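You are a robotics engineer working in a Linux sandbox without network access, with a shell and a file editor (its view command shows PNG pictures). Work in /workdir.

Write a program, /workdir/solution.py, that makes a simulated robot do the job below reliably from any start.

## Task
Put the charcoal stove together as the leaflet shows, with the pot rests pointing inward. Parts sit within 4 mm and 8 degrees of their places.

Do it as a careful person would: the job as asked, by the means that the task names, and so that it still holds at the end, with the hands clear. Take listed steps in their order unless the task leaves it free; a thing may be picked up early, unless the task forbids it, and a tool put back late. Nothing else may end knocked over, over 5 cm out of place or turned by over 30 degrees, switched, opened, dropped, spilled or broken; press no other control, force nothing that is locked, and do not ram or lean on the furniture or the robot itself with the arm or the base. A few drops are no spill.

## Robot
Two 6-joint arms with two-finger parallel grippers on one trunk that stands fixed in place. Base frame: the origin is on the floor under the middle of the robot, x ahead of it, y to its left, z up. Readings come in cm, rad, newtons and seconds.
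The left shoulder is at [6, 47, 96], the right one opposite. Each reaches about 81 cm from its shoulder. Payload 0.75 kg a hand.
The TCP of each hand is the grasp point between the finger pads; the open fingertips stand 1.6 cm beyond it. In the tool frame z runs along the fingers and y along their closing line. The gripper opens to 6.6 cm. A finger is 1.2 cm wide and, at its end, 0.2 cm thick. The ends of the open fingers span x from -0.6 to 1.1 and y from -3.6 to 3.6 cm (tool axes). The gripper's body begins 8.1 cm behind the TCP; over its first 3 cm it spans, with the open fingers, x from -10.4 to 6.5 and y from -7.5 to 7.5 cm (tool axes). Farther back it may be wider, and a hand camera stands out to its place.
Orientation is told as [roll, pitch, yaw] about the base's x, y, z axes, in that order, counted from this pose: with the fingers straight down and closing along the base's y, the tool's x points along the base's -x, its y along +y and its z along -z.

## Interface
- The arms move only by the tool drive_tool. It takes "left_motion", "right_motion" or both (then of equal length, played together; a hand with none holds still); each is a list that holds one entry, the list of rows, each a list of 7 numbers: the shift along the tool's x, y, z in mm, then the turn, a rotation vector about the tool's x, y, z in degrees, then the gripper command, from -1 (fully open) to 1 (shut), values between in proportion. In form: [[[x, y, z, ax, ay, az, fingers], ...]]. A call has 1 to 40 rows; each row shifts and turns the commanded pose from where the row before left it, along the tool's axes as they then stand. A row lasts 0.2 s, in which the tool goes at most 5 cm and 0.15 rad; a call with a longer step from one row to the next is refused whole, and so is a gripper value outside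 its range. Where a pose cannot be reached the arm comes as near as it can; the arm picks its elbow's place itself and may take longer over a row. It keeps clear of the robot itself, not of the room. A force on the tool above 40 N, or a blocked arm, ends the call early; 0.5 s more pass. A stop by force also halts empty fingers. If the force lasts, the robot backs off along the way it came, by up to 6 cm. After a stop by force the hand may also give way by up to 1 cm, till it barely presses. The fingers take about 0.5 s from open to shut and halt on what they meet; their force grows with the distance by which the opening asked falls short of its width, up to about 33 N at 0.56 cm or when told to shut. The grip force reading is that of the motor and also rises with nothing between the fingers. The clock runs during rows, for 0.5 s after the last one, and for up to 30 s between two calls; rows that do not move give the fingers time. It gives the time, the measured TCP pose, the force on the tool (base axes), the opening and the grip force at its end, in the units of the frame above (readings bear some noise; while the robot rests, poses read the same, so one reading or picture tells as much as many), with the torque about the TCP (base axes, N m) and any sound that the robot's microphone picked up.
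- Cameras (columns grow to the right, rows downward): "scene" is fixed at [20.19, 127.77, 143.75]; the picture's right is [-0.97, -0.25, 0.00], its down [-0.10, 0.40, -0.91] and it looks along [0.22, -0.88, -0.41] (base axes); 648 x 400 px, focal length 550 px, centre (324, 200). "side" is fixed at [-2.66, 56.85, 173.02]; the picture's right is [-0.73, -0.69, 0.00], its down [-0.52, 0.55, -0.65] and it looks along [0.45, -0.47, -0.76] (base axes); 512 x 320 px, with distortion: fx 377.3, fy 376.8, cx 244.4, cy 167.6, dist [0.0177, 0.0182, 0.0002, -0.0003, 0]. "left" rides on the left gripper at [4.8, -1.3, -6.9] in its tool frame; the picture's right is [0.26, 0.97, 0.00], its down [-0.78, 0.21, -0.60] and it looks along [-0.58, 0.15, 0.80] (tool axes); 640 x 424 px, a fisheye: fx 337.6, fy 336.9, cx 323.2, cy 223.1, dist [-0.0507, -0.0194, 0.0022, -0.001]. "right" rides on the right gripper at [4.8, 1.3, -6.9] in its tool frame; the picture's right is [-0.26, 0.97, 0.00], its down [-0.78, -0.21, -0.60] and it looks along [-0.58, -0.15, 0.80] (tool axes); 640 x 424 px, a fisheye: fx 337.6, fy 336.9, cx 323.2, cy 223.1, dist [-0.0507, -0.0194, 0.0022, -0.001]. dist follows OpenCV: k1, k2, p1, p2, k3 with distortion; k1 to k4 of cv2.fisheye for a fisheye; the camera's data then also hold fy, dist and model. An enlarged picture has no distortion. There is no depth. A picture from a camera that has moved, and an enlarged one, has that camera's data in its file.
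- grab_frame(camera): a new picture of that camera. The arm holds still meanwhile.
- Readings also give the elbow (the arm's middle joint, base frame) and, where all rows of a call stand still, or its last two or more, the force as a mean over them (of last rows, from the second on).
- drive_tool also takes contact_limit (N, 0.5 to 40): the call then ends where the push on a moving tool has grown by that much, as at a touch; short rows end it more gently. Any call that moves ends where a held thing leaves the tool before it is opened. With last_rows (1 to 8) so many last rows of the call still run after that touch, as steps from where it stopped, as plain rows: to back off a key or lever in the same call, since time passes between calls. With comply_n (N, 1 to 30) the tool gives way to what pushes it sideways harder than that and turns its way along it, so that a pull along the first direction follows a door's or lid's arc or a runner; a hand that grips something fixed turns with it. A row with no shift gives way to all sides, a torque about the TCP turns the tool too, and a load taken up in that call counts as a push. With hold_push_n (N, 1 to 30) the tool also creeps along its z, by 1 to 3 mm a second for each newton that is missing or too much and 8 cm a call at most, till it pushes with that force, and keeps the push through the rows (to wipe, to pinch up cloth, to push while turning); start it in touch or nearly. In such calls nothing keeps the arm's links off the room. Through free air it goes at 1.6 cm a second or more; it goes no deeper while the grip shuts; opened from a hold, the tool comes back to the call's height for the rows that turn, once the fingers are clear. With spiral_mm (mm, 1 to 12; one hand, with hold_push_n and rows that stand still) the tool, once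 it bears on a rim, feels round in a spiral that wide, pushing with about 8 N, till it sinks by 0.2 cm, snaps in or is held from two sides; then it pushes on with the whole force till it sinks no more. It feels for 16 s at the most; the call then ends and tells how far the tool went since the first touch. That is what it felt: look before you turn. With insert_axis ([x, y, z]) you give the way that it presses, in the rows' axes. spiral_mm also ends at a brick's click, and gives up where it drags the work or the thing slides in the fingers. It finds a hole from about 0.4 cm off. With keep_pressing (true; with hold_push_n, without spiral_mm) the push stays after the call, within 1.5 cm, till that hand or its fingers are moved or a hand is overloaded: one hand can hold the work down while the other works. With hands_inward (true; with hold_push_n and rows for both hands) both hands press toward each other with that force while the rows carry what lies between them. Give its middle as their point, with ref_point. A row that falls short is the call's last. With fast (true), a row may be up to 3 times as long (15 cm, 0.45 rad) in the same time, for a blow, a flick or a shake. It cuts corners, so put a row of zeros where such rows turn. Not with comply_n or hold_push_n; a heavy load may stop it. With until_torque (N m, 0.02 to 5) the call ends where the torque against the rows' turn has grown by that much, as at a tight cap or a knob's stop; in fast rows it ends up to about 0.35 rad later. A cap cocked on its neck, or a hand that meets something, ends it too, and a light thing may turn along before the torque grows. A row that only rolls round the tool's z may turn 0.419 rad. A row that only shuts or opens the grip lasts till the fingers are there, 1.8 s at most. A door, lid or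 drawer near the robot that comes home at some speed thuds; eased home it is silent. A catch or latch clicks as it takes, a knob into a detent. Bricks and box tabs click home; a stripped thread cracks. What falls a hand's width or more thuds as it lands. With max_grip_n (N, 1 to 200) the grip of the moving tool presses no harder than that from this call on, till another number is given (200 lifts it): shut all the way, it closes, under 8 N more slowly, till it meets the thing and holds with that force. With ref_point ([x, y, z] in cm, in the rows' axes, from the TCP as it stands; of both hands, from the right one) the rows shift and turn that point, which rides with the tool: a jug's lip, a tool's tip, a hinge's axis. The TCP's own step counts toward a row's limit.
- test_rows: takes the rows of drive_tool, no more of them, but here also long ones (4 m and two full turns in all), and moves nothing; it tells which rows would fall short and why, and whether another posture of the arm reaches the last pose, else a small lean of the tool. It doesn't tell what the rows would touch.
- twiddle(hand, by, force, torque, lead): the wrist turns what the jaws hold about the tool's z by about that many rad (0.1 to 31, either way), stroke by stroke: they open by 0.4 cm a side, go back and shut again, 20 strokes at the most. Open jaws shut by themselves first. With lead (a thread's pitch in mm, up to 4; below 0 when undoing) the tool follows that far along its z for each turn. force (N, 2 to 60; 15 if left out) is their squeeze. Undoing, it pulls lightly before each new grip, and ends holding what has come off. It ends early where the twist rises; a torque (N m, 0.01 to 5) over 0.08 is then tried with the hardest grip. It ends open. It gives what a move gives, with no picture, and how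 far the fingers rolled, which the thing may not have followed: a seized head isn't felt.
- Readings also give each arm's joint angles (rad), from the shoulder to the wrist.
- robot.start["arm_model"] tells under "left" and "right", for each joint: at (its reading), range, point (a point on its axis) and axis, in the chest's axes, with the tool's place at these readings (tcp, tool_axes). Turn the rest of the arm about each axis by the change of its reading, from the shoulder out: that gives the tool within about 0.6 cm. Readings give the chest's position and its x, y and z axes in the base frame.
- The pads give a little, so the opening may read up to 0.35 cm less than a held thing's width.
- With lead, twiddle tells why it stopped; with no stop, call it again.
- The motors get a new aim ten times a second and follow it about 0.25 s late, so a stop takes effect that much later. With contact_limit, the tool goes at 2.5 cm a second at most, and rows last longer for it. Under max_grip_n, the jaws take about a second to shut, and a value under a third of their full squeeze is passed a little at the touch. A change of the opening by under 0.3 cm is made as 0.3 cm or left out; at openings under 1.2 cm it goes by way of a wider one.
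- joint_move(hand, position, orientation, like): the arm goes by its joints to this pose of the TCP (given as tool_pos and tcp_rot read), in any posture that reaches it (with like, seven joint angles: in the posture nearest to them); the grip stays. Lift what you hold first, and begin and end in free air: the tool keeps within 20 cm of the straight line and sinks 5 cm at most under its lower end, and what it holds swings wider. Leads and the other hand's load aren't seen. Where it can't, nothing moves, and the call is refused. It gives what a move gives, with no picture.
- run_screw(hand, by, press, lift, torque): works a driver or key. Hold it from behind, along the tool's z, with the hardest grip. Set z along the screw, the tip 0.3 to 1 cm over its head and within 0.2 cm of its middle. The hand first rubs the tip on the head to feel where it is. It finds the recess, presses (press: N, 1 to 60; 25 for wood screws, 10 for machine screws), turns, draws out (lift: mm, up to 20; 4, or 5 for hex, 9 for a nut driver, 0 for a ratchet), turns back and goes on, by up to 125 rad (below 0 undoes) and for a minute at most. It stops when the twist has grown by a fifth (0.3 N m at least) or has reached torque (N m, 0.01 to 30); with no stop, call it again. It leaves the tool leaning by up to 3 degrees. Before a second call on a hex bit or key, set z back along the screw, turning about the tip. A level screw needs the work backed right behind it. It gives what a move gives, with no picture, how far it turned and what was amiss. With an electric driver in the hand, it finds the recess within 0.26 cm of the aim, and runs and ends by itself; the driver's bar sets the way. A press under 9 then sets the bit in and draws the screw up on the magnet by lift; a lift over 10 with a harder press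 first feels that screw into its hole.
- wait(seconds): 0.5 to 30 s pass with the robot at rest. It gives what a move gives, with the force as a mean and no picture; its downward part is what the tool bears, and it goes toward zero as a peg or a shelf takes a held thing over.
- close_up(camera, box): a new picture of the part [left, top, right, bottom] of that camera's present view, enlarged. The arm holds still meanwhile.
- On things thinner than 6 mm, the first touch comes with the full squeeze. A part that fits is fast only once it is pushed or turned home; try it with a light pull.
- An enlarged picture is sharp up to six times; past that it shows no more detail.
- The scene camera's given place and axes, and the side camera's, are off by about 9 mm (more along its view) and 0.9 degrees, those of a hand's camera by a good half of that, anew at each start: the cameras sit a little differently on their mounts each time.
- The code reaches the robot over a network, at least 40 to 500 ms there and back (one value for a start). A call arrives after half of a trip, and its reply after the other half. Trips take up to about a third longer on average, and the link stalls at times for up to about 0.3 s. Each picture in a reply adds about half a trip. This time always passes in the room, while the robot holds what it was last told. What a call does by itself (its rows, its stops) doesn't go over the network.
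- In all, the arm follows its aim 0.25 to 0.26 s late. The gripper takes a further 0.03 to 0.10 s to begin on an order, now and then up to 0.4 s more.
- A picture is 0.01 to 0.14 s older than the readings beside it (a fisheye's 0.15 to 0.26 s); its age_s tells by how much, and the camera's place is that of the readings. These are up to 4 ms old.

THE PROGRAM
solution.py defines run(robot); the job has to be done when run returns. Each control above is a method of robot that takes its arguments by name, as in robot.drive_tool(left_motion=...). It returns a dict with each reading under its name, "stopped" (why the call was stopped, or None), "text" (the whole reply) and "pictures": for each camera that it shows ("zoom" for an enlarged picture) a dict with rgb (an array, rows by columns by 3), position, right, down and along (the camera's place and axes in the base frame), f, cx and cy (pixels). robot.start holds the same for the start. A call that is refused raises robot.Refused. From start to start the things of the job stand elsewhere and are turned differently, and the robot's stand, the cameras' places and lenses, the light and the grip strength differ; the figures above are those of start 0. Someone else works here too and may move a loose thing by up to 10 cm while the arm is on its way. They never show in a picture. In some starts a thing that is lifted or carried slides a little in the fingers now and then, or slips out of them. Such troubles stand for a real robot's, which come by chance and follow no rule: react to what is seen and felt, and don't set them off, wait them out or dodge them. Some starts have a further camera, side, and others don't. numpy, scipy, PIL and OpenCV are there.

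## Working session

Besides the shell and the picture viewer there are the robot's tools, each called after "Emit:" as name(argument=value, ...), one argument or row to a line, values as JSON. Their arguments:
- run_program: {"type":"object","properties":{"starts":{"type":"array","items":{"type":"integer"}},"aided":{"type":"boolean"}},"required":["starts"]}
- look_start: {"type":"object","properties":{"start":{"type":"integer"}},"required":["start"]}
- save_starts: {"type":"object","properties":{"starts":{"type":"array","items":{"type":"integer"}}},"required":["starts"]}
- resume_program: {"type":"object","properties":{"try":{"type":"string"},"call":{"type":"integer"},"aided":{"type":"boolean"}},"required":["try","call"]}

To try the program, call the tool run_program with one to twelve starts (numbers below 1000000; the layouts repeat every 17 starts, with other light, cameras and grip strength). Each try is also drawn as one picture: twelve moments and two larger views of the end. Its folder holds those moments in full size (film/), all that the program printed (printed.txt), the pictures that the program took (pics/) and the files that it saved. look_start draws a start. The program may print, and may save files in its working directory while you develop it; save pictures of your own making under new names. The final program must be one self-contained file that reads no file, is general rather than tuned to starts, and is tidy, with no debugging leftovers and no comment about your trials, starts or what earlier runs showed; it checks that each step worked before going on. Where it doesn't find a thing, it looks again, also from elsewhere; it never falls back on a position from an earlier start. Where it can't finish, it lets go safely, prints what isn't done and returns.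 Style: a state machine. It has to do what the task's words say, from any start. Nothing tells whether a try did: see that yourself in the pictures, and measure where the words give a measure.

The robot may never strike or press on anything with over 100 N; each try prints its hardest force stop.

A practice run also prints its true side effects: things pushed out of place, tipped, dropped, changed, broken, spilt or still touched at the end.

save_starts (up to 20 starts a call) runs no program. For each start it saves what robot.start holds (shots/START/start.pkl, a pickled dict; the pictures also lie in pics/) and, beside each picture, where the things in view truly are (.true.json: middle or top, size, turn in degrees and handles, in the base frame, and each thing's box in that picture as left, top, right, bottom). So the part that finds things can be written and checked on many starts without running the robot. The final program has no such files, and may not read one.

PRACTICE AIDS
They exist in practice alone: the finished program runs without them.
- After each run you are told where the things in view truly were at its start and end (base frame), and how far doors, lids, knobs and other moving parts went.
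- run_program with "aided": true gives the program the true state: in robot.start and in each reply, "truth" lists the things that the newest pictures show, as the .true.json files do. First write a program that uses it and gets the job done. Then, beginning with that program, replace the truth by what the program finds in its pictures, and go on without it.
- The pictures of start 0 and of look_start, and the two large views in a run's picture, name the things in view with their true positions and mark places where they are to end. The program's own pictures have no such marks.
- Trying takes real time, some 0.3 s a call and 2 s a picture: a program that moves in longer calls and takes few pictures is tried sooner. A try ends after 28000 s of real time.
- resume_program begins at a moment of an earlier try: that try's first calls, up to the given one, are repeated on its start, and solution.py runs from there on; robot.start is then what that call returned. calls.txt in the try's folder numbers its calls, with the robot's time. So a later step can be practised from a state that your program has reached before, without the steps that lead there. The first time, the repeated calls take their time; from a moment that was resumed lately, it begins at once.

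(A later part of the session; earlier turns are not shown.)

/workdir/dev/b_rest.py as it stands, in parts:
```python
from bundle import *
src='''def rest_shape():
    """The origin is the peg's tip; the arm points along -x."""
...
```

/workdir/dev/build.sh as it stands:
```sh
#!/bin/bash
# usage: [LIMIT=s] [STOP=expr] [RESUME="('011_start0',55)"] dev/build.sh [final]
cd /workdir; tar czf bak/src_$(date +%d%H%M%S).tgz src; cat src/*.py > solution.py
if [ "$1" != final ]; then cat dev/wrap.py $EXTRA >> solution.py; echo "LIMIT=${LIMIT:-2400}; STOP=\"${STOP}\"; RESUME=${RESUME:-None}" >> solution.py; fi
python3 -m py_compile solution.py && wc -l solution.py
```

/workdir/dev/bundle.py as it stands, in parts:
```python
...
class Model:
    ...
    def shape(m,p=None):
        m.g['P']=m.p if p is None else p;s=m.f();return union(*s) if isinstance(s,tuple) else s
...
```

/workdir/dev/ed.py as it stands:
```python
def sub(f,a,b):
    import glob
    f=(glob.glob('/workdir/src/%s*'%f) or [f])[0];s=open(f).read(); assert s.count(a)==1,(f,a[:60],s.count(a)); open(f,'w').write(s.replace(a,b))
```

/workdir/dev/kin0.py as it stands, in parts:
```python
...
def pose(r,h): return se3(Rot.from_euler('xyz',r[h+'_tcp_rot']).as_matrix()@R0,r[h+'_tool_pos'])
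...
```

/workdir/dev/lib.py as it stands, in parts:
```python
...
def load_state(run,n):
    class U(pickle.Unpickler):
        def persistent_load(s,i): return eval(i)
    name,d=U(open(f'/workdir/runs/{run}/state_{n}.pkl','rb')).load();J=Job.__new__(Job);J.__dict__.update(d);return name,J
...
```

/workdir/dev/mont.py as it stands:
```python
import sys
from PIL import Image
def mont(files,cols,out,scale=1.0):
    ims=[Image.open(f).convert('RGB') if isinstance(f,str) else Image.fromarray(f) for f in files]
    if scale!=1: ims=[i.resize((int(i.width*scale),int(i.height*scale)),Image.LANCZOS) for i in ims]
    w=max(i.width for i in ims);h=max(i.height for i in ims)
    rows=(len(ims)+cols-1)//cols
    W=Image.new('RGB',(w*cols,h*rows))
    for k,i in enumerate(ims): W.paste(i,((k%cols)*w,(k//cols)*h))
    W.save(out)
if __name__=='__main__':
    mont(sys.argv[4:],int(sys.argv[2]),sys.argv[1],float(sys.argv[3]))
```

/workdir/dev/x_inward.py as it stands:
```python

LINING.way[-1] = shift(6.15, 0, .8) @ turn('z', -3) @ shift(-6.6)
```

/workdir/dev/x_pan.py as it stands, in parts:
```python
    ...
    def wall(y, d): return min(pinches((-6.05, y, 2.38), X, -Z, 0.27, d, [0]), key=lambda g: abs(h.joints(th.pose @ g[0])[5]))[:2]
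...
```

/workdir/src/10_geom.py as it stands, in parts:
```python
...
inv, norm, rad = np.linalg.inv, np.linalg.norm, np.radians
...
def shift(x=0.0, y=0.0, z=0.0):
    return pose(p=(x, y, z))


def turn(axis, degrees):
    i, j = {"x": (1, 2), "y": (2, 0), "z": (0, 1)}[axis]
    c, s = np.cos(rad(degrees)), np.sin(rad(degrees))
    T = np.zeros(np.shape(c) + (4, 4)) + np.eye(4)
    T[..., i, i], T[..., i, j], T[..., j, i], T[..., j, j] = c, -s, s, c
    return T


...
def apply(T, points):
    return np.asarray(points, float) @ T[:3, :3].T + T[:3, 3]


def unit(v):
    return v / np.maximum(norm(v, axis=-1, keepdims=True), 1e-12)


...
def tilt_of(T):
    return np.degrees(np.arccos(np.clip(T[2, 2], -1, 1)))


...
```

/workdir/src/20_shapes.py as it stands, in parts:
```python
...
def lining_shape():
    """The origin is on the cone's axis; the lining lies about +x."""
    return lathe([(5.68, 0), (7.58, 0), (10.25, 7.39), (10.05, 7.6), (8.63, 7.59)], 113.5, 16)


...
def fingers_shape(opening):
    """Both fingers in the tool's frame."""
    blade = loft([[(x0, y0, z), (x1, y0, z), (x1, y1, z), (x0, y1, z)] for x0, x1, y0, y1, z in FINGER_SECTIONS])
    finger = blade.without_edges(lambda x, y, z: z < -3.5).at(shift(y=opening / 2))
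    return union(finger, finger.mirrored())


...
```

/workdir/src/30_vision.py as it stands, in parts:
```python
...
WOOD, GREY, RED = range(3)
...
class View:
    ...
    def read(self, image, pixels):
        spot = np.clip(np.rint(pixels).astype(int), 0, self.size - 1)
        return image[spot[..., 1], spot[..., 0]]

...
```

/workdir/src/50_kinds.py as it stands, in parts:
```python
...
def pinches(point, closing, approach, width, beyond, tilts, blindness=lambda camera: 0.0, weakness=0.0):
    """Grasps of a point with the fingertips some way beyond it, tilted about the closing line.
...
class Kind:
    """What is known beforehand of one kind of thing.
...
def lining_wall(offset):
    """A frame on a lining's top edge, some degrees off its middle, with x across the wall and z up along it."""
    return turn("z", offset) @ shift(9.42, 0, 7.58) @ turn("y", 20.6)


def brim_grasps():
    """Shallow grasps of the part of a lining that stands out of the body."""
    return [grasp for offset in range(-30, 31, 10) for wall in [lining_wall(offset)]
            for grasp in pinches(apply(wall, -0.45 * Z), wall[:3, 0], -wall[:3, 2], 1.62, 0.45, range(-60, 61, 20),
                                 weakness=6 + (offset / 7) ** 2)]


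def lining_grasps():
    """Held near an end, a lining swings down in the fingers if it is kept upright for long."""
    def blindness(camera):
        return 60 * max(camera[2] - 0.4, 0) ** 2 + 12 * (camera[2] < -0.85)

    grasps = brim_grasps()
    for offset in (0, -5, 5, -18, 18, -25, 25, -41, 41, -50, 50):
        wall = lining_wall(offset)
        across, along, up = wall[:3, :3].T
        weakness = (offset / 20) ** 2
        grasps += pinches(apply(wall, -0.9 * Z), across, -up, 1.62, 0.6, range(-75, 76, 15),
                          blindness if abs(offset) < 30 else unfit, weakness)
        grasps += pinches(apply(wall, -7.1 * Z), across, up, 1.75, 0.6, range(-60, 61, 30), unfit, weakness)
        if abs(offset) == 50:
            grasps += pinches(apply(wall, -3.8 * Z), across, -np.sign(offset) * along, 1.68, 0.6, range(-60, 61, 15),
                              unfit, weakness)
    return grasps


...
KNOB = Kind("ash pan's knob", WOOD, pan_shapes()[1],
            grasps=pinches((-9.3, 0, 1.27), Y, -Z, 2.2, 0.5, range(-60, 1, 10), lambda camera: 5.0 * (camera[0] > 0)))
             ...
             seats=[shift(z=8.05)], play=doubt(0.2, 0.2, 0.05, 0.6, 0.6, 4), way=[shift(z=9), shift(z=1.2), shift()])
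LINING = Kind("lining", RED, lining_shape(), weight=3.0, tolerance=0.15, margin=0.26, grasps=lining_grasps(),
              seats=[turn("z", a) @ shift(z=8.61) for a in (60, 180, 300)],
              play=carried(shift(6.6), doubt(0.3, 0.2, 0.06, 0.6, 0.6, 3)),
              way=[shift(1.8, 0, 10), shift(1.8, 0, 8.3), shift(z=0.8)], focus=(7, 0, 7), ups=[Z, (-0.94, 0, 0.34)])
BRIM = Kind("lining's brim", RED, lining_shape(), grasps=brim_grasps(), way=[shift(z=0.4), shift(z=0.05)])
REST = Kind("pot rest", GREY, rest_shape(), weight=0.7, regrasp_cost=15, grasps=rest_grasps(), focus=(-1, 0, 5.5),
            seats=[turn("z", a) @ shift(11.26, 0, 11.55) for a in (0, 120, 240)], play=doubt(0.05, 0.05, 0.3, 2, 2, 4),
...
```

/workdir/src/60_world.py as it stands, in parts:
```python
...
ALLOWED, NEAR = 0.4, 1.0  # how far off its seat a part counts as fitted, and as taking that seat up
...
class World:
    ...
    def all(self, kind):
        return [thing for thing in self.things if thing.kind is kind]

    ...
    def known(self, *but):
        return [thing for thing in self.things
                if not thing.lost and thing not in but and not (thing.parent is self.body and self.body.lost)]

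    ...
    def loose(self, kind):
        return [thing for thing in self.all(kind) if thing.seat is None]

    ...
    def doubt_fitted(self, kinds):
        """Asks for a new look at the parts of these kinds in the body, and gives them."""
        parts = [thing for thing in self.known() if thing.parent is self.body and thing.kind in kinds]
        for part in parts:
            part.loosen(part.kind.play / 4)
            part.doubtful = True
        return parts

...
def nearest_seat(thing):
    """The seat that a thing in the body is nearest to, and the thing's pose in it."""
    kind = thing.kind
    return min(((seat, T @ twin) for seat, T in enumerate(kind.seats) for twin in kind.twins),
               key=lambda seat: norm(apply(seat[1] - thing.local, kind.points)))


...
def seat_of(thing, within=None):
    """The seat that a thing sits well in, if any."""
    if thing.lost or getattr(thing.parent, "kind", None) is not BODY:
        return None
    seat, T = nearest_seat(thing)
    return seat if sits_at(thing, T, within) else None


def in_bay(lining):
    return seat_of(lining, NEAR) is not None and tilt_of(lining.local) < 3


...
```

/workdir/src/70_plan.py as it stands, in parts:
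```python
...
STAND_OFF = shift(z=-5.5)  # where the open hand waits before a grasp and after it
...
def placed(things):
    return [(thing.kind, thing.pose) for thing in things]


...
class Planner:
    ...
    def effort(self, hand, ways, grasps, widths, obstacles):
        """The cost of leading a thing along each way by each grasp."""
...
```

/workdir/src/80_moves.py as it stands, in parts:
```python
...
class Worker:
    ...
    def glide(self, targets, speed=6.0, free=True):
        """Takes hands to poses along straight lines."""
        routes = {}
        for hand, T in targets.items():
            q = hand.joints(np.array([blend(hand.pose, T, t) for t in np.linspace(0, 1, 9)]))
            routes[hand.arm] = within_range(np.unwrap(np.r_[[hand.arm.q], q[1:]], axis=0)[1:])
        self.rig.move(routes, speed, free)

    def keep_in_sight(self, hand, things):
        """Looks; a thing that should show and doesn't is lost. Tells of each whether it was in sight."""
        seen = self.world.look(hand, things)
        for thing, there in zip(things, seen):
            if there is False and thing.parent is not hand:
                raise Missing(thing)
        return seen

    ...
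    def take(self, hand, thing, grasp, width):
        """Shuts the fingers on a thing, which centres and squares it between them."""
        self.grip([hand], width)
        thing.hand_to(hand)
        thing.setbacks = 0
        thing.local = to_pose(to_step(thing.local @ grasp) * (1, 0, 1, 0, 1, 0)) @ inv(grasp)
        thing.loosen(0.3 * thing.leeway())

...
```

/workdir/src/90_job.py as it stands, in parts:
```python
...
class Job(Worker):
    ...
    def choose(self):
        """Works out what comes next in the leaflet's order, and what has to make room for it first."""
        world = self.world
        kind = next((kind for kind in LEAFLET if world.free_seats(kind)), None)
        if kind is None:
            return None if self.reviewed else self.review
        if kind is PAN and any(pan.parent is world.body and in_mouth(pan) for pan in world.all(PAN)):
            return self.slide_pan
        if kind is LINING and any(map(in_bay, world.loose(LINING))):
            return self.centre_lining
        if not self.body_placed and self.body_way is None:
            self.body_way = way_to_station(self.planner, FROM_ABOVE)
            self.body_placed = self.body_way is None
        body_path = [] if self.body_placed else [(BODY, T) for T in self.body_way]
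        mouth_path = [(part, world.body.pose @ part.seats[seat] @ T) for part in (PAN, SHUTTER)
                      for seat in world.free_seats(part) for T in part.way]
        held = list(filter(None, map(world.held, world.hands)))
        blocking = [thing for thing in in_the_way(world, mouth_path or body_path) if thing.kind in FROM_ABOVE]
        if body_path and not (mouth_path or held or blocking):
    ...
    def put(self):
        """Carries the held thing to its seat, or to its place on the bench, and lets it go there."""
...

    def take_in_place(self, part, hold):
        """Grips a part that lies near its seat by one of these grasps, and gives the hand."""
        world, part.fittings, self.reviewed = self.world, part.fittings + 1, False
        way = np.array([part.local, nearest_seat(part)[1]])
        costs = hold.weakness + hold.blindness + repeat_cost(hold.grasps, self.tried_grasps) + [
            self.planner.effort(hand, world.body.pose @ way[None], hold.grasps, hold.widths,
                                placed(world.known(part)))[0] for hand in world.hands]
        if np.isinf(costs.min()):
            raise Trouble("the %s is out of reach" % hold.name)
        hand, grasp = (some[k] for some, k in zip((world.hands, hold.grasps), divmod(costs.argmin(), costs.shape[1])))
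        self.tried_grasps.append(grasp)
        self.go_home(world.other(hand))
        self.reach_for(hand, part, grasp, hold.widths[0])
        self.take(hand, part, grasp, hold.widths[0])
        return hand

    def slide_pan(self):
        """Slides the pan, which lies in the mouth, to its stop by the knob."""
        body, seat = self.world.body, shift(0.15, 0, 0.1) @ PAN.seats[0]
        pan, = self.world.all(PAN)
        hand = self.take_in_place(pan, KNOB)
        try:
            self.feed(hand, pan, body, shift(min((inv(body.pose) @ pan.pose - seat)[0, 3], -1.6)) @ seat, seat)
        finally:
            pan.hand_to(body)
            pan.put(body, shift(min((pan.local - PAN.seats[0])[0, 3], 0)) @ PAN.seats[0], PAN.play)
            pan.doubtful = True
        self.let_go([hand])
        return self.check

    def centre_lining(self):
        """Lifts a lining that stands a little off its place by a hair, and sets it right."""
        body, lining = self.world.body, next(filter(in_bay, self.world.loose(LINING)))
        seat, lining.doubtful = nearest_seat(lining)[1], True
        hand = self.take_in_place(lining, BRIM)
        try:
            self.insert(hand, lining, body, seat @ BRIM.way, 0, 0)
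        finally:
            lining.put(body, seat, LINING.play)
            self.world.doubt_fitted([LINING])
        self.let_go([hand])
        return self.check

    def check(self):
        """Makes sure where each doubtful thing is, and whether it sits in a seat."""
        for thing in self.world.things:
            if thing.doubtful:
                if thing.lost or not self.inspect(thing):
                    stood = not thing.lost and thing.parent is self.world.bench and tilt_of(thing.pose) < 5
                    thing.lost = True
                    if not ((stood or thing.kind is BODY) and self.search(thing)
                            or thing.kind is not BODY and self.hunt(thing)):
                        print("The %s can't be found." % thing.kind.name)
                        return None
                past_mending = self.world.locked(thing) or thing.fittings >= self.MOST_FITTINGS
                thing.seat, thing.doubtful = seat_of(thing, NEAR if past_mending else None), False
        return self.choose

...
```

```bash
cd /workdir && cat > dev/t.py <<'E'
from ed import sub
sub('50','''def brim_grasps():
    """Shallow grasps of the part of a lining that stands out of the body."""
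    return [grasp for offset in range(-30, 31, 10) for wall in [lining_wall(offset)]
            for grasp in pinches(apply(wall, -0.45 * Z), wall[:3, 0], -wall[:3, 2], 1.62, 0.45, range(-60, 61, 20),
                                 weakness=6 + (offset / 7) ** 2)]
''','''def brim_grasps():
    """Shallow grasps of the part of a lining that stands out of the body."""
    return [grasp for offset in range(-30, 31, 10) for wall in [lining_wall(offset)]
            for grasp in pinches(apply(wall, -0.45 * Z), wall[:3, 0], -wall[:3, 2], 1.62, 0.45, range(-60, 61, 20),
                                 weakness=6 + (offset / 7) ** 2)]


def foot_touches():
    """The fingertips just before the foot of a lining's inner face, where a push doesn't tip it."""
    slants = [(turn("x", aside) @ turn("z", roll))[:3, :3] for aside in (0, -15, 15) for roll in (0, -30, 30)]
    return [touch for R in slants for touch in pinches((4.8, 0, 1.1), R @ Y, -R @ Z, 0, 0, range(-40, 11, 10),
                                                       lambda camera: 6.0 * (camera[0] > 0), abs(R[0, 1]))]
''')
sub('50','''BRIM = Kind("lining's brim", RED, lining_shape(), grasps=brim_grasps(), way=[shift(z=0.4), shift(z=0.05)])
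''','''FOOT = Kind("lining's foot", RED, lining_shape(), grasps=foot_touches())
''')
sub('50','margin=0.26, grasps=lining_grasps()','margin=0.33, grasps=lining_grasps()')
sub('60','''def in_bay(lining):
    return seat_of(lining, NEAR) is not None and tilt_of(lining.local) < 3
''','''def stands_inward(lining):
    """Whether a lining stands level on the ledge, but too far from the wall."""
    if seat_of(lining, NEAR) is None or tilt_of(lining.local) > 4:
        return False
    return (apply(inv(nearest_seat(lining)[1]) @ lining.local, LINING.middle) - LINING.middle)[0] < -0.2
''')
sub('80','''    def keep_in_sight(self, hand, things):''','''    def press(self, hand, stroke):
        """Shifts a hand against something light, and makes up for what the soft joints give way."""
        goal, lead = shift(*stroke) @ hand.pose, np.zeros(3)
        for _ in range(8):
            self.glide({hand: shift(*lead) @ goal}, 4, False)
            lack = (goal - hand.pose)[:3, 3]
            if lack @ unit(stroke) < 0.06:
                break
            lead += lack * min(1, 0.4 / norm(lack))

    def keep_in_sight(self, hand, things):''')
sub('90','''        if kind is None:
            return None if self.reviewed else self.review
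''','''        if self.linings_to_nudge():
            return self.nudge_lining
        if kind is None:
            return None if self.reviewed else self.review
''')
sub('90','''        if kind is LINING and any(map(in_bay, world.loose(LINING))):
            return self.centre_lining
''','')
sub('90','''    def take_in_place(self, part, hold):
        """Grips a part that lies near its seat by one of these grasps, and gives the hand."""''','''    def reach_in(self, part, hold):
        """Brings the fingers to a part that lies near its seat by one of these grasps; gives the hand and grasp."""''')
sub('90','''        self.take(hand, part, grasp, hold.widths[0])
        return hand
''','''        return hand, grasp
''')
sub('90','''        hand = self.take_in_place(pan, KNOB)
''','''        hand, grasp = self.reach_in(pan, KNOB)
        self.take(hand, pan, grasp, KNOB.widths[0])
''')
s=open('/workdir/src/90_job.py').read()
a=s.index('    def centre_lining');b=s.index('    def check(self)')
s=s[:a]+'''    def linings_to_nudge(self):
        return [lining for lining in self.world.all(LINING)
                if stands_inward(lining) and lining.fittings < self.MOST_FITTINGS]

    def nudge_lining(self):
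        """Pushes a lining that stands too far inward out to its seat with the fingertips."""
        body, lining = self.world.body, self.linings_to_nudge()[0]
        seat, lining.doubtful = nearest_seat(lining)[1], True
        hand, _ = self.reach_in(lining, FOOT)
        fingers = apply(inv(body.pose @ seat) @ hand.pose, fingers_shape(round(hand.arm.opening, 1)).triangles)
        outward, start = (body.pose @ seat)[:3, 0], hand.pose
        lining.put(body, seat, LINING.play)
        self.world.doubt_fitted([LINING])
        self.press(hand, (gap_to_lining(fingers).min() + 0.1) * outward)
        self.glide({hand: start})
        self.glide({hand: start @ STAND_OFF})
        return self.check

'''+s[b:]
open('/workdir/src/90_job.py','w').write(s)
sub('20','''def rest_shape():''','''def gap_to_lining(points):
    """How far points, in a lining's frame, lie inward of its inner face."""
    return np.interp(points[..., 2], (0, 7.59), (5.68, 8.63)) - norm(points[..., :2], axis=-1)


def rest_shape():''')
E
dev/py t.py && sed -i 's/centre_lining/nudge_lining/' dev/wrap.py && cat > dev/p_foot.py <<'E'
"""the nudging poses that would be chosen"""
from lib import *
import re
print(len(FOOT.grasps))
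for run in sorted(sum((glob.glob('/workdir/runs/%s*/log.txt'%a) for a in sys.argv[1:]),[])):
    L=open(run).read();run=run.split('/')[-2];n=re.findall(r'(\d+) \d+s STATE pick .* pot rest \w+ to body',L)
    if not n: continue
    try: _,J=load_state(run,n[-1])
    except Exception as e: print(run,e);continue
    W=J.world;out=[]
    for part in W.all(LINING):
        seat=nearest_seat(part)[1];part.local=seat@shift(-.6)
        way=np.array([part.local,seat])
        c=FOOT.weakness+FOOT.blindness+[J.planner.effort(h,W.body.pose@way[None],FOOT.grasps,FOOT.widths,placed(W.known(part)))[0] for h in W.hands]
        h,g=divmod(c.argmin(),c.shape[1]);G=FOOT.grasps[g]
        out.append('%s z%s x%s cost %4.1f gap %.2f'%('rl'[h],G[:2,2].round(1),G[:2,0].round(1),c.min(),gap_to_lining(apply(G,fingers_shape(2.4).triangles)).min()))
    print(run,*out,sep=' | ')
E
dev/py p_foot.py 026 03
```

```text
66
026_start15 | r z[0. 0.] x[-1.  0.] cost  1.4 gap 0.11 | r z[0. 0.] x[-1.  0.] cost  1.1 gap 0.11 | r z[0.2 0. ] x[-1.  0.] cost  1.8 gap 0.69
026_start19 | r z[0.2 0.1] x[-0.9 -0.5] cost  0.8 gap 0.06 | r z[ 0.2 -0.1] x[-0.9  0.5] cost  1.0 gap 0.06 | r z[0. 0.] x[-1.  0.] cost  1.2 gap 0.11
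026_start25 | r z[0.2 0.1] x[-0.9 -0.5] cost  0.8 gap 0.06 | r z[ 0.2 -0.1] x[-0.9  0.5] cost  0.8 gap 0.06 | r z[0. 0.] x[-1.  0.] cost  0.9 gap 0.11
026_start26 | r z[ 0.2 -0.1] x[-0.9  0.5] cost  1.2 gap 0.06 | r z[0. 0.] x[-1.  0.] cost  1.4 gap 0.11 | r z[0.2 0.1] x[-0.9 -0.5] cost  0.9 gap 0.06
026_start28 | r z[0. 0.] x[-1.  0.] cost  1.1 gap 0.11 | r z[ 0.2 -0.1] x[-0.9  0.5] cost  0.7 gap 0.06 | r z[0. 0.] x[-1.  0.] cost  0.6 gap 0.11
026_start29 | r z[ 0.3 -0.2] x[-0.8  0.5] cost  0.6 gap 0.24 | r z[0. 0.] x[-1.  0.] cost  0.7 gap 0.11 | r z[0. 0.] x[-1.  0.] cost  0.7 gap 0.11
026_start30 | r z[0.3 0.2] x[-0.8 -0.5] cost  0.9 gap 0.24 | r z[ 0.2 -0.1] x[-0.9  0.5] cost  1.6 gap 0.06 | r z[0. 0.] x[-1.  0.] cost  2.0 gap 0.11
026_start31 | r z[0. 0.] x[-1.  0.] cost  0.8 gap 0.11 | r z[ 0.2 -0.1] x[-0.9  0.5] cost  0.8 gap 0.06 | r z[0. 0.] x[-1.  0.] cost  0.6 gap 0.11
026_start32 | r z[0. 0.] x[-1.  0.] cost  0.9 gap 0.11 | r z[0. 0.] x[-1.  0.] cost  1.6 gap 0.11 | r z[0.2 0. ] x[-1.  0.] cost  1.6 gap 0.69
026_start33 | r z[0. 0.] x[-1.  0.] cost  1.0 gap 0.11 | r z[0. 0.] x[-1.  0.] cost  0.7 gap 0.11 | r z[ 0.2 -0.1] x[-0.9  0.5] cost  0.9 gap 0.06
030_start34 | r z[0. 0.] x[-1.  0.] cost  1.1 gap 0.11 | r z[ 0.2 -0.1] x[-0.9  0.5] cost  0.9 gap 0.06 | r z[0.2 0.1] x[-0.9 -0.5] cost  0.8 gap 0.06
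030_start35 | r z[ 0.2 -0.1] x[-0.9  0.5] cost  0.8 gap 0.06 | r z[0. 0.] x[-1.  0.] cost  0.9 gap 0.11 | r z[0.2 0.1] x[-0.9 -0.5] cost  0.8 gap 0.06
030_start38 | r z[ 0.2 -0.1] x[-0.9  0.5] cost  0.8 gap 0.06 | r z[0. 0.] x[-1.  0.] cost  0.4 gap 0.11 | r z[0. 0.] x[-1.  0.] cost  0.8 gap 0.11
030_start42 | r z[0. 0.] x[-1.  0.] cost  1.2 gap 0.11 | r z[0.2 0.1] x[-0.9 -0.5] cost  1.0 gap 0.06 | r z[ 0.2 -0.1] x[-0.9  0.5] cost  1.0 gap 0.06
032_start44 | l z[0. 0.] x[-1.  0.] cost  0.6 gap 0.11 | r z[0. 0.] x[-1.  0.] cost  0.9 gap 0.11 | r z[ 0.2 -0.1] x[-0.9  0.5] cost  0.8 gap 0.06
032_start47 | r z[0.2 0.1] x[-0.9 -0.5] cost  1.1 gap 0.06 | r z[ 0.2 -0.1] x[-0.9  0.5] cost  0.8 gap 0.06 | r z[0. 0.] x[-1.  0.] cost  1.4 gap 0.11
035_start19 | r z[0.2 0. ] x[-1.  0.] cost  0.0 gap 0.69 | r z[0. 0.] x[-1.  0.] cost  0.0 gap 0.11 | r z[0. 0.] x[-1.  0.] cost  0.0 gap 0.11
035_start33 | r z[0. 0.] x[-1.  0.] cost  0.0 gap 0.11 | r z[0. 0.] x[-1.  0.] cost  0.0 gap 0.11 | r z[0.2 0. ] x[-1.  0.] cost  0.0 gap 0.69
035_start42 | r z[0. 0.] x[-1.  0.] cost  0.0 gap 0.11 | r z[0. 0.] x[-1.  0.] cost  0.0 gap 0.11 | r z[0. 0.] x[-1.  0.] cost  0.0 gap 0.11
035_start53 | r z[0. 0.] x[-1.  0.] cost  0.0 gap 0.11 | r z[0.2 0. ] x[-1.  0.] cost  0.0 gap 0.69 | r z[0. 0.] x[-1.  0.] cost  0.0 gap 0.11
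```

```bash
cd /workdir && cat > dev/t.py <<'E'
from lib import *
for aside in (0,15,30):
  for roll in (0,-20,20):
    R=(turn('x',aside)@turn('z',roll))[:3,:3];out=[]
    for G,_,_,b in pinches((4.8,0,1.1),R@Y,-R@Z,0,0,range(-40,1,10),lambda c:c[0]>0):
        if b: continue
        P=fingers_shape(2.4).triangles.reshape(-1,3);g=gap_to_lining(apply(G,P));t=P[:,2]>1.5
        out.append('%.2f/%.2f'%(g[t].min(),g[~t].min()))
    print(aside,roll,*out)
E
dev/py t.py
```

```text
0 0 0.89/2.39 0.81/1.95 0.75/1.47 0.69/0.95 0.65/0.11
0 -20 0.51/1.56 0.44/1.21 0.38/0.81 0.33/0.34 0.29/-0.53
0 20 0.51/1.56 0.44/1.21 0.38/0.81 0.33/0.34 0.29/-0.53
15 0 0.74/1.70 0.67/1.28 0.61/0.65 0.56/-0.14 0.53/-1.16
15 -20 0.64/2.12 0.57/1.71 0.50/1.24 0.45/0.65 0.41/-0.60
15 20 0.39/0.32 0.32/0.45 0.27/-0.04 0.22/-0.65 0.19/-1.42
30 0 0.62/0.46 0.55/-0.08 0.50/-0.75 0.46/-1.55 0.44/-2.49
30 -20 0.77/1.71 0.69/0.97 0.62/0.06 0.57/-0.97 0.53/-2.20
30 20 0.28/-1.42 0.22/-1.12 0.17/-1.28 0.13/-1.88 0.11/-2.60
```

```bash
cd /workdir && cat > dev/t.py <<'E'
from ed import sub
sub('50','''    slants = [(turn("x", aside) @ turn("z", roll))[:3, :3] for aside in (0, -15, 15) for roll in (0, -30, 30)]
    return [touch for R in slants for touch in pinches((4.8, 0, 1.1), R @ Y, -R @ Z, 0, 0, range(-40, 11, 10),
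                                                       lambda camera: 6.0 * (camera[0] > 0), abs(R[0, 1]))]
''','''    return [touch for roll in (0, -20, 20)
            for touch in pinches((4.7, 0, 1.1), turn("z", roll)[:3, 1], -Z, 0, 0, (-18, -28, -38),
                                 lambda camera: 6.0 * (camera[0] > 0), abs(roll) / 20)]
''')
E
dev/py t.py; dev/py p_foot.py 026 030 032 | cut -c1-150;  LIMIT=3600 STOP="state=='pick' and p.thing.kind is REST and p.base is W.body" EXTRA=dev/x_inward.py dev/build.sh
```

```text
18
026_start15 | r z[0.3 0. ] x[-1.  0.] cost  6.2 gap 0.83 | r z[0.3 0. ] x[-1.  0.] cost  2.9 gap 0.83 | r z[0.3 0. ] x[-1.  0.] cost  5.4 gap 0.83
026_start19 | r z[0.3 0. ] x[-1.  0.] cost  5.2 gap 0.83 | r z[0.3 0. ] x[-1.  0.] cost  5.8 gap 0.83 | r z[0.3 0. ] x[-1.  0.] cost  1.3 gap 0.83
026_start25 | r z[0.3 0. ] x[-1.  0.] cost  5.9 gap 0.83 | r z[0.3 0. ] x[-1.  0.] cost  5.9 gap 0.83 | r z[0.3 0. ] x[-1.  0.] cost  1.0 gap 0.83
026_start26 | r z[0.3 0. ] x[-1.  0.] cost  5.6 gap 0.83 | r z[0.3 0. ] x[-1.  0.] cost  1.9 gap 0.83 | r z[0.3 0. ] x[-1.  0.] cost  5.0 gap 0.83
026_start28 | r z[0.3 0. ] x[-1.  0.] cost  1.4 gap 0.83 | r z[0.3 0. ] x[-1.  0.] cost  5.5 gap 0.83 | r z[0.3 0. ] x[-1.  0.] cost  6.4 gap 0.83
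026_start29 | r z[0.3 0. ] x[-1.  0.] cost  2.5 gap 0.83 | r z[0.3 0. ] x[-1.  0.] cost  5.4 gap 0.83 | r z[0.3 0. ] x[-1.  0.] cost  0.8 gap 0.83
026_start30 | r z[0.3 0. ] x[-1.  0.] cost  4.1 gap 0.83 | r z[0.3 0. ] x[-1.  0.] cost  5.4 gap 0.83 | r z[0.3 0. ] x[-1.  0.] cost  2.6 gap 0.83
026_start31 | r z[0.3 0. ] x[-1.  0.] cost  0.9 gap 0.83 | r z[0.3 0. ] x[-1.  0.] cost  5.3 gap 0.83 | r z[0.3 0. ] x[-1.  0.] cost  5.1 gap 0.83
026_start32 | r z[0.3 0. ] x[-1.  0.] cost  3.2 gap 0.83 | r z[0.3 0. ] x[-1.  0.] cost  5.8 gap 0.83 | r z[0.3 0. ] x[-1.  0.] cost  5.4 gap 0.83
026_start33 | r z[0.3 0. ] x[-1.  0.] cost  1.4 gap 0.83 | r z[0.3 0. ] x[-1.  0.] cost  6.0 gap 0.83 | r z[0.3 0. ] x[-1.  0.] cost  5.8 gap 0.83
030_start34 | r z[0.3 0. ] x[-1.  0.] cost  1.1 gap 0.83 | r z[0.3 0. ] x[-1.  0.] cost  5.2 gap 0.83 | r z[0.3 0. ] x[-1.  0.] cost  6.3 gap 0.83
030_start35 | r z[0.3 0. ] x[-1.  0.] cost  5.4 gap 0.83 | r z[0.3 0. ] x[-1.  0.] cost  1.0 gap 0.83 | r z[0.3 0. ] x[-1.  0.] cost  5.9 gap 0.83
030_start38 | r z[0.3 0. ] x[-1.  0.] cost  6.2 gap 0.83 | r z[0.3 0. ] x[-1.  0.] cost  5.3 gap 0.83 | r z[0.3 0. ] x[-1.  0.] cost  0.9 gap 0.83
030_start42 | r z[0.3 0. ] x[-1.  0.] cost  1.3 gap 0.83 | r z[0.3 0. ] x[-1.  0.] cost  5.4 gap 0.83 | r z[0.3 0. ] x[-1.  0.] cost  5.7 gap 0.83
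032_start44 | r z[0.3 0. ] x[-1.  0.] cost  5.6 gap 0.83 | r z[0.3 0. ] x[-1.  0.] cost  0.9 gap 0.83 | r z[0.3 0. ] x[-1.  0.] cost  5.9 gap 0.83
032_start47 | r z[0.3 0. ] x[-1.  0.] cost  7.0 gap 0.83 | r z[0.3 0. ] x[-1.  0.] cost  4.8 gap 0.83 | r z[0.3 0. ] x[-1.  0.] cost  1.6 gap 0.83
2579 solution.py
```

```bash
cd /workdir && cat > dev/t.py <<'E'
from ed import sub
s=open('/workdir/src/50_kinds.py').read()
a=s.index('def foot_touches');b=s.index('def lining_grasps')
open('/workdir/src/50_kinds.py','w').write(s[:a]+s[b:])
sub('50','''FOOT = Kind("lining's foot", RED, lining_shape(), grasps=foot_touches())
''','''FOOT = Kind("lining's foot", RED, lining_shape(),
            grasps=pinches((4.8, 0, 1.1), Y, -Z, 0, 0, range(-40, -9, 5), lambda camera: 6.0 * (camera[0] > 0)))
''')
E
dev/py t.py; dev/py p_foot.py 026 030 032 | cut -c1-150 | sed 's/z\[//g; s/x\[//g';  LIMIT=3600 STOP="state=='pick' and p.thing.kind is REST and p.base is W.body" EXTRA=dev/x_inward.py dev/build.sh
```

```text
14
026_start15 | r 0.2 0. ] -1.  0.] cost  1.8 gap 0.69 | r 0.2 0. ] -1.  0.] cost  1.9 gap 0.69 | r 0.2 0. ] -1.  0.] cost  1.8 gap 0.69
026_start19 | r 0.2 0. ] -1.  0.] cost  1.6 gap 0.69 | r 0.3 0. ] -1.  0.] cost  2.1 gap 0.72 | r 0.3 0. ] -0.9  0. ] cost  1.6 gap 0.75
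026_start25 | r 0.2 0. ] -1.  0.] cost  1.7 gap 0.69 | r 0.2 0. ] -1.  0.] cost  1.7 gap 0.69 | r 0.3 0. ] -1.  0.] cost  1.5 gap 0.72
026_start26 | r 0.3 0. ] -1.  0.] cost  2.3 gap 0.72 | r 0.3 0. ] -1.  0.] cost  1.9 gap 0.72 | r 0.3 0. ] -1.  0.] cost  1.7 gap 0.72
026_start28 | r 0.3 0. ] -0.9  0. ] cost  1.7 gap 0.75 | r 0.2 0. ] -1.  0.] cost  1.6 gap 0.69 | r 0.2 0. ] -1.  0.] cost  1.4 gap 0.69
026_start29 | r 0.3 0. ] -1.  0.] cost  1.3 gap 0.72 | r 0.2 0. ] -1.  0.] cost  1.7 gap 0.69 | r 0.3 0. ] -0.9  0. ] cost  1.1 gap 0.75
026_start30 | r 0.3 0. ] -1.  0.] cost  1.7 gap 0.72 | r 0.3 0. ] -1.  0.] cost  3.2 gap 0.72 | r 0.3 0. ] -1.  0.] cost  2.2 gap 0.72
026_start31 | r 0.3 0. ] -0.9  0. ] cost  1.1 gap 0.75 | r 0.2 0. ] -1.  0.] cost  1.6 gap 0.69 | r 0.2 0. ] -1.  0.] cost  1.4 gap 0.69
026_start32 | r 0.2 0. ] -1.  0.] cost  1.7 gap 0.69 | r 0.2 0. ] -1.  0.] cost  1.8 gap 0.69 | r 0.2 0. ] -1.  0.] cost  1.6 gap 0.69
026_start33 | r 0.3 0. ] -1.  0.] cost  1.5 gap 0.72 | r 0.2 0. ] -1.  0.] cost  1.5 gap 0.69 | r 0.2 0. ] -1.  0.] cost  1.8 gap 0.69
030_start34 | r 0.3 0. ] -0.9  0. ] cost  1.4 gap 0.75 | r 0.3 0. ] -1.  0.] cost  1.7 gap 0.72 | r 0.2 0. ] -1.  0.] cost  1.7 gap 0.69
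030_start35 | r 0.2 0. ] -1.  0.] cost  1.7 gap 0.69 | r 0.3 0. ] -0.9  0. ] cost  1.2 gap 0.75 | r 0.2 0. ] -1.  0.] cost  1.6 gap 0.69
030_start38 | r 0.2 0. ] -1.  0.] cost  1.7 gap 0.69 | r 0.2 0. ] -1.  0.] cost  1.1 gap 0.69 | r 0.3 0. ] -0.9  0. ] cost  1.3 gap 0.75
030_start42 | r 0.3 0. ] -0.9  0. ] cost  1.6 gap 0.75 | r 0.3 0. ] -1.  0.] cost  1.9 gap 0.72 | r 0.3 0. ] -1.  0.] cost  2.1 gap 0.72
032_start44 | r 0.2 0. ] -1.  0.] cost  1.4 gap 0.69 | r 0.3 0. ] -1.  0.] cost  1.4 gap 0.72 | r 0.2 0. ] -1.  0.] cost  1.7 gap 0.69
032_start47 | r 0.2 0. ] -1.  0.] cost  2.2 gap 0.69 | r 0.3 0. ] -1.  0.] cost  1.6 gap 0.72 | r 0.3 0. ] -1.  0.] cost  2.3 gap 0.72
2573 solution.py
```

Emit:
run_program(
  starts=[53,42,19,33],
  aided=true,
)

```text
start 53: the program ran to its end; ended at 1175 s after 903 calls; force stops 0; side effects: none; picture: runs/036_start53/film.png
truly, at the start (base frame, cm): ash pan middle [36.7, -26.6, 75.2], turned -77.0 degrees; air shutter middle [42.0, -40.0, 78.9], turned -90.0 degrees; cast grate middle [38.2, 13.1, 75.2], turned -49.0 degrees; clay lining middle [64.2, 14.3, 77.8], turned -88.0 degrees; clay lining middle [61.5, 34.3, 77.8], turned 72.0 degrees; clay lining middle [37.8, 36.0, 77.8], turned -1.0 degrees; pot rest middle [58.4, -29.0, 78.5], turned 0.0 degrees; pot rest middle [58.4, -35.0, 78.5], turned 0.0 degrees; pot rest middle [58.4, -41.0, 78.5], turned 0.0 degrees; stove body middle [58.5, -5.0, 81.3], turned -90.0 degrees
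truly, at the end (base frame, cm): ash pan middle [36.0, -5.0, 77.4], turned -156.0 degrees; air shutter middle [33.9, -0.4, 79.9], turned -156.0 degrees; cast grate middle [38.9, -11.9, 83.2], turned 24.0 degrees; clay lining middle [35.3, -16.9, 86.6], turned -130.0 degrees; clay lining middle [36.3, -6.3, 86.4], turned 109.0 degrees; clay lining middle [45.5, -12.4, 86.4], turned -4.0 degrees; pot rest middle [58.4, -29.0, 78.5], turned 0.0 degrees; pot rest middle [58.4, -35.0, 78.5], turned 0.0 degrees; pot rest middle [58.4, -41.0, 78.5], turned 0.0 degrees
Trouble: the ash pan isn't where it was
Trouble: the lining doesn't go in
Trouble: the lining doesn't go in
Not fitted: lining, lining, pot rest, pot rest, pot rest

start 42: the program ran to its end; ended at 1361 s after 992 calls; force stops 0; side effects: none; picture: runs/036_start42/film.png
truly, at the start (base frame, cm): ash pan middle [63.6, -27.6, 75.2], turned -4.0 degrees; air shutter middle [37.0, -35.0, 78.9], turned -90.0 degrees; cast grate middle [30.2, 4.9, 75.2], turned 84.0 degrees; clay lining middle [67.1, 21.6, 77.8], turned -110.0 degrees; clay lining middle [62.9, 38.2, 77.8], turned -65.0 degrees; clay lining middle [35.6, 30.6, 77.8], turned 90.0 degrees; pot rest middle [53.4, -24.0, 78.5], turned 0.0 degrees; pot rest middle [53.4, -30.0, 78.5], turned 0.0 degrees; pot rest middle [53.4, -36.0, 78.5], turned 0.0 degrees; stove body middle [53.5, 0.0, 81.3], turned -90.0 degrees
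truly, at the end (base frame, cm): ash pan middle [30.9, -9.5, 77.4], turned -54.0 degrees; air shutter middle [26.7, -12.4, 79.9], turned 126.0 degrees; cast grate middle [36.7, -5.0, 83.2], turned -54.0 degrees; clay lining middle [31.4, -8.2, 86.4], turned -154.0 degrees; clay lining middle [42.2, -8.1, 86.4], turned -34.0 degrees; clay lining middle [36.6, 1.2, 86.4], turned 86.0 degrees; pot rest middle [53.4, -24.0, 78.5], turned 0.0 degrees; pot rest middle [53.4, -30.0, 78.5], turned 0.0 degrees; pot rest middle [53.4, -36.0, 78.5], turned 0.0 degrees
Trouble: the grip has missed
Trouble: the grip has missed
Trouble: the lining doesn't go in
Trouble: stopped in row 3 (right hand): the held thing left the tool; the commanded pose is now the measured one
Not fitted: lining, lining, lining, pot rest, pot rest, pot rest

start 19: the program ran to its end; ended at 1603 s after 876 calls; force stops 0; side effects: none; picture: runs/036_start19/film.png
truly, at the start (base frame, cm): ash pan middle [36.7, -26.6, 75.2], turned -77.0 degrees; air shutter middle [42.0, -40.0, 78.9], turned -90.0 degrees; cast grate middle [38.2, 13.1, 75.2], turned -49.0 degrees; clay lining middle [64.2, 14.3, 77.8], turned -88.0 degrees; clay lining middle [61.5, 34.3, 77.8], turned 72.0 degrees; clay lining middle [37.8, 36.0, 77.8], turned -1.0 degrees; pot rest middle [58.4, -29.0, 78.5], turned 0.0 degrees; pot rest middle [58.4, -35.0, 78.5], turned 0.0 degrees; pot rest middle [58.4, -41.0, 78.5], turned 0.0 degrees; stove body middle [58.5, -5.0, 81.3], turned -90.0 degrees
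truly, at the end (base frame, cm): ash pan middle [36.8, -3.1, 77.4], turned -162.0 degrees; air shutter middle [35.2, 1.7, 79.9], turned -162.0 degrees; cast grate middle [38.9, -10.3, 83.2], turned 17.0 degrees; clay lining middle [44.9, -11.6, 86.4], turned -19.0 degrees; clay lining middle [37.2, -4.1, 86.7], turned 101.0 degrees; clay lining middle [34.6, -14.5, 86.4], turned -140.0 degrees; pot rest middle [58.4, -29.0, 78.5], turned 0.0 degrees; pot rest middle [58.4, -35.0, 78.5], turned 0.0 degrees; pot rest middle [58.4, -41.0, 78.5], turned 0.0 degrees
Trouble: the grip has missed
Trouble: the grip has missed
Trouble: the grip has missed
Trouble: the grip has missed
Trouble: the grip has missed
Trouble: stopped in row 22 (right hand): the held thing left the tool; the commanded pose is now the measured one
Trouble: the lining isn't where it was
Not fitted: lining, lining, lining, pot rest, pot rest, pot rest

start 33: the program ran to its end; ended at 1183 s after 824 calls; force stops 0; side effects: none; picture: runs/036_start33/film.png
truly, at the start (base frame, cm): ash pan middle [38.5, -9.5, 75.2], turned 6.0 degrees; air shutter middle [42.0, -30.0, 78.9], turned -90.0 degrees; cast grate middle [35.8, 14.4, 75.2], turned 142.0 degrees; clay lining middle [67.8, 26.9, 77.8], turned -92.0 degrees; clay lining middle [60.0, 37.8, 77.8], turned -84.0 degrees; clay lining middle [46.6, 56.1, 77.8], turned 22.0 degrees; pot rest middle [58.4, -19.0, 78.5], turned 0.0 degrees; pot rest middle [58.4, -25.0, 78.5], turned 0.0 degrees; pot rest middle [58.4, -31.0, 78.5], turned 0.0 degrees; stove body middle [58.5, 5.0, 81.3], turned -90.0 degrees
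truly, at the end (base frame, cm): ash pan middle [35.0, -10.1, 77.4], turned -49.0 degrees; air shutter middle [31.1, -13.3, 79.9], turned -50.0 degrees; cast grate middle [40.7, -5.2, 83.2], turned 129.0 degrees; clay lining middle [46.3, -7.8, 86.5], turned -29.0 degrees; clay lining middle [35.6, -8.9, 86.4], turned -149.0 degrees; clay lining middle [40.0, 0.9, 86.4], turned 91.0 degrees; pot rest middle [58.4, -19.0, 78.5], turned 0.0 degrees; pot rest middle [58.4, -25.0, 78.5], turned 0.0 degrees; pot rest middle [58.4, -31.0, 78.5], turned 0.0 degrees
Trouble: the lining doesn't go in
Not fitted: lining, lining, lining, pot rest, pot rest, pot rest
```

```bash
cd /workdir && for s in 42 33; do echo == $s; grep -a "STATE nudge\|lining.*cost\|CHECK lining\|TROUBLE" runs/036_start$s/log.txt | sed -E 's/\([0-9]+ real [0-9]+ cpu\) //; s/STATE //; s/ +/ /g' | cut -c1-100; done
```

```text
== 42
245 384s pick lining left to body [ 3. 5. 13.] cost 2.2 at [36. 30.6 77.8] tilt 21 [ 9.5 -0.4 7.7]
278 425s CHECK lining None [-0.66 -0.10 0.02|-0.0 0.3 -6.9]
278 425s nudge_lining (316 real 32 cpu)
304 474s CHECK lining None [-0.46 -0.17 0.08|-0.1 0.2 -6.4]
304 474s nudge_lining (353 real 33 cpu)
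330 515s CHECK lining None [-0.44 -0.18 0.08|0.1 0.3 -6.5]
330 515s nudge_lining (382 real 35 cpu)
354 551s CHECK lining 0 [-0.43 -0.20 0.10|0.1 0.3 -6.6]
354 551s pick lining left to body [-6. 0. 13.] cost 2.7 at [67.5 21. 77.8] tilt 36 [ 8.9 -3.1 7.7]
402 615s CHECK lining 0 [-0.42 -0.22 0.11|0.1 0.4 -7.3]
402 615s CHECK lining None [-0.58 -0.02 0.02|0.4 -0.1 -5.1]
402 615s nudge_lining (462 real 43 cpu)
428 661s CHECK lining 0 [-0.42 -0.34 0.13|0.2 0.4 -8.0]
428 661s CHECK lining None [-0.46 -0.26 0.10|0.2 0.0 -6.6]
428 661s nudge_lining (500 real 46 cpu)
453 698s CHECK lining 0 [-0.40 -0.51 0.13|0.3 0.4 -9.2]
453 698s CHECK lining None [-0.34 -0.56 0.11|0.1 0.4 -9.3]
453 698s nudge_lining (535 real 48 cpu)
475 731s CHECK lining 0 [-0.37 -0.55 0.14|0.2 0.3 -9.6]
475 731s CHECK lining 1 [-0.39 -0.61 0.09|0.1 0.2 -9.7]
475 731s pick lining left to BENCH [61. 42. 4.] cost 16.5 at [63.6 37.7 77.8] tilt 36 [ 9.5 -0.2 7.7
497 772s pick lining left to body [ 3. -5. 13.] cost 8.5 at [61. 42. 77.8] tilt 62 [8.2 4.6 7.5]
566 870s CHECK lining None [0.12 -0.30 0.08|0.1 0.2 -2.1]
566 870s CHECK lining 0 [-0.31 -0.46 0.14|0.2 0.5 -9.5]
566 870s CHECK lining 1 [-0.34 -0.60 0.12|0.2 0.1 -9.5]
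566 870s pick lining right to body [ 3. -5. 13.] cost 8.6 at [42.7 -7.9 86.4] tilt 36 [ 9.2 -1.6 7.4
576 888s TROUBLE the grip has missed
583 896s CHECK lining None [0.13 -0.30 0.09|0.1 0.3 -2.2]
583 896s pick lining right to body [ 3. -5. 13.] cost 8.8 at [42.7 -7.9 86.4] tilt 29 [ 9.6 -0.7 8.1
720 1025s CHECK lining None [-0.38 -0.07 0.01|0.2 0.2 -6.0]
720 1025s CHECK lining 0 [-0.25 -0.51 0.16|0.3 0.5 -9.4]
720 1025s CHECK lining 1 [-0.35 -0.59 0.14|0.1 -0.0 -9.7]
720 1025s nudge_lining (882 real 70 cpu)
749 1077s CHECK lining None [-0.12 -0.65 0.01|0.2 0.7 -10.4]
749 1077s CHECK lining 0 [-0.49 -0.51 0.18|0.3 0.4 -10.2]
749 1077s CHECK lining 1 [-0.36 -0.58 0.15|0.1 0.1 -10.0]
749 1077s pick lining right to body [ 3. -5. 13.] cost 12.3 at [42.3 -8.2 86.3] tilt 49 [9.1 2.5 7.6
757 1093s TROUBLE the grip has missed
764 1104s CHECK lining None [-0.17 -0.66 0.06|-0.1 0.5 -10.4]
764 1104s pick lining right to body [ 3. -5. 13.] cost 11.4 at [42.2 -8.2 86.3] tilt 29 [ 9.6 -0.7 8
921 1252s TROUBLE the lining doesn't go in
952 1278s TROUBLE stopped in row 3 (right hand): the held thing left the tool; the commanded pose is
963 1302s CHECK lining None [-0.37 -0.49 0.16|0.2 1.5 -9.5]
963 1302s nudge_lining (1197 real 101 cpu)
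991 1355s CHECK lining 2 [-0.33 -0.50 0.20|0.2 1.7 -9.6]
991 1355s CHECK lining 0 [-0.32 -0.53 0.20|0.5 0.5 -9.6]
991 1355s CHECK lining 1 [-0.37 -0.58 0.17|-0.0 -0.1 -9.7]
== 33
243 347s pick lining left to body [ 3. 5. 13.] cost 2.1 at [47.5 56.2 77.9] tilt 21 [9.5 0.4 7.7]
278 405s CHECK lining None [-0.57 0.01 0.02|-0.0 0.4 -5.2]
278 405s nudge_lining (307 real 32 cpu)
295 437s CHECK lining 0 [-0.29 0.03 0.03|-0.3 0.4 -4.9]
295 437s nudge_lining (328 real 33 cpu)
321 477s CHECK lining None [-0.47 -0.11 0.05|-0.2 0.3 -5.9]
321 477s nudge_lining (357 real 34 cpu)
341 511s CHECK lining 0 [-0.46 -0.14 0.08|-0.1 0.3 -6.1]
341 511s pick lining left to body [-6. 0. 13.] cost 2.8 at [60.7 37.7 77.9] tilt 36 [ 8.9 -3.1 7.7]
377 563s CHECK lining None [-0.52 0.05 0.03|0.3 -0.0 -4.3]
377 563s CHECK lining 0 [-0.48 -0.16 0.08|-0.1 0.5 -6.4]
377 563s nudge_lining (425 real 42 cpu)
405 611s CHECK lining None [-0.50 -0.07 0.11|0.1 0.1 -5.1]
405 611s CHECK lining 0 [-0.42 -0.22 0.12|-0.0 0.5 -7.1]
405 611s nudge_lining (463 real 44 cpu)
428 647s CHECK lining None [-0.44 -0.27 0.11|0.1 0.0 -6.8]
428 647s CHECK lining 0 [-0.37 -0.31 0.14|0.1 0.4 -7.7]
428 647s nudge_lining (496 real 46 cpu)
454 685s CHECK lining 1 [-0.38 -0.40 0.12|0.1 0.3 -7.9]
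454 685s CHECK lining 0 [-0.39 -0.37 0.17|0.3 0.3 -8.1]
454 685s pick lining left to BENCH [38. 20. 4.] cost 26.5 at [68.4 26.7 77.9] tilt 36 [ 9.2 -1.6 7.4
479 735s pick lining right to BENCH [ 42. -51. 4.] cost 16.2 at [38.6 19.5 77.9] tilt 62 [9.4 0.7 7.
500 779s pick lining right to body [ 3. -5. 13.] cost 2.4 at [ 41.6 -50.7 77.9] tilt 25 [ 8.8 -3.5 7
656 928s TROUBLE the lining doesn't go in
728 997s CHECK lining 2 [-0.31 -0.03 0.02|0.0 0.2 -6.3]
728 997s CHECK lining 1 [-0.37 -0.39 0.14|-0.0 0.0 -7.9]
728 997s CHECK lining 0 [-0.33 -0.42 0.16|0.4 0.4 -8.3]
728 997s nudge_lining (869 real 66 cpu)
759 1050s CHECK lining None [-0.33 -0.38 0.13|-0.2 0.5 -8.0]
759 1050s CHECK lining 1 [-0.39 -0.40 0.14|0.2 0.1 -7.9]
759 1050s CHECK lining 0 [-0.34 -0.37 0.16|0.2 0.6 -8.7]
759 1050s nudge_lining (908 real 68 cpu)
789 1110s CHECK lining None [-0.24 -0.34 0.17|-0.2 0.3 -7.8]
789 1110s CHECK lining 1 [-0.39 -0.38 0.16|0.3 0.0 -8.1]
789 1110s CHECK lining 0 [-0.29 -0.40 0.17|0.4 0.6 -8.9]
789 1110s nudge_lining (948 real 70 cpu)
823 1175s CHECK lining 2 [-0.34 -0.38 0.13|-0.1 0.4 -8.0]
823 1175s CHECK lining 1 [-0.40 -0.41 0.16|0.4 -0.0 -8.2]
823 1175s CHECK lining 0 [-0.27 -0.39 0.18|0.5 0.5 -9.0]
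```

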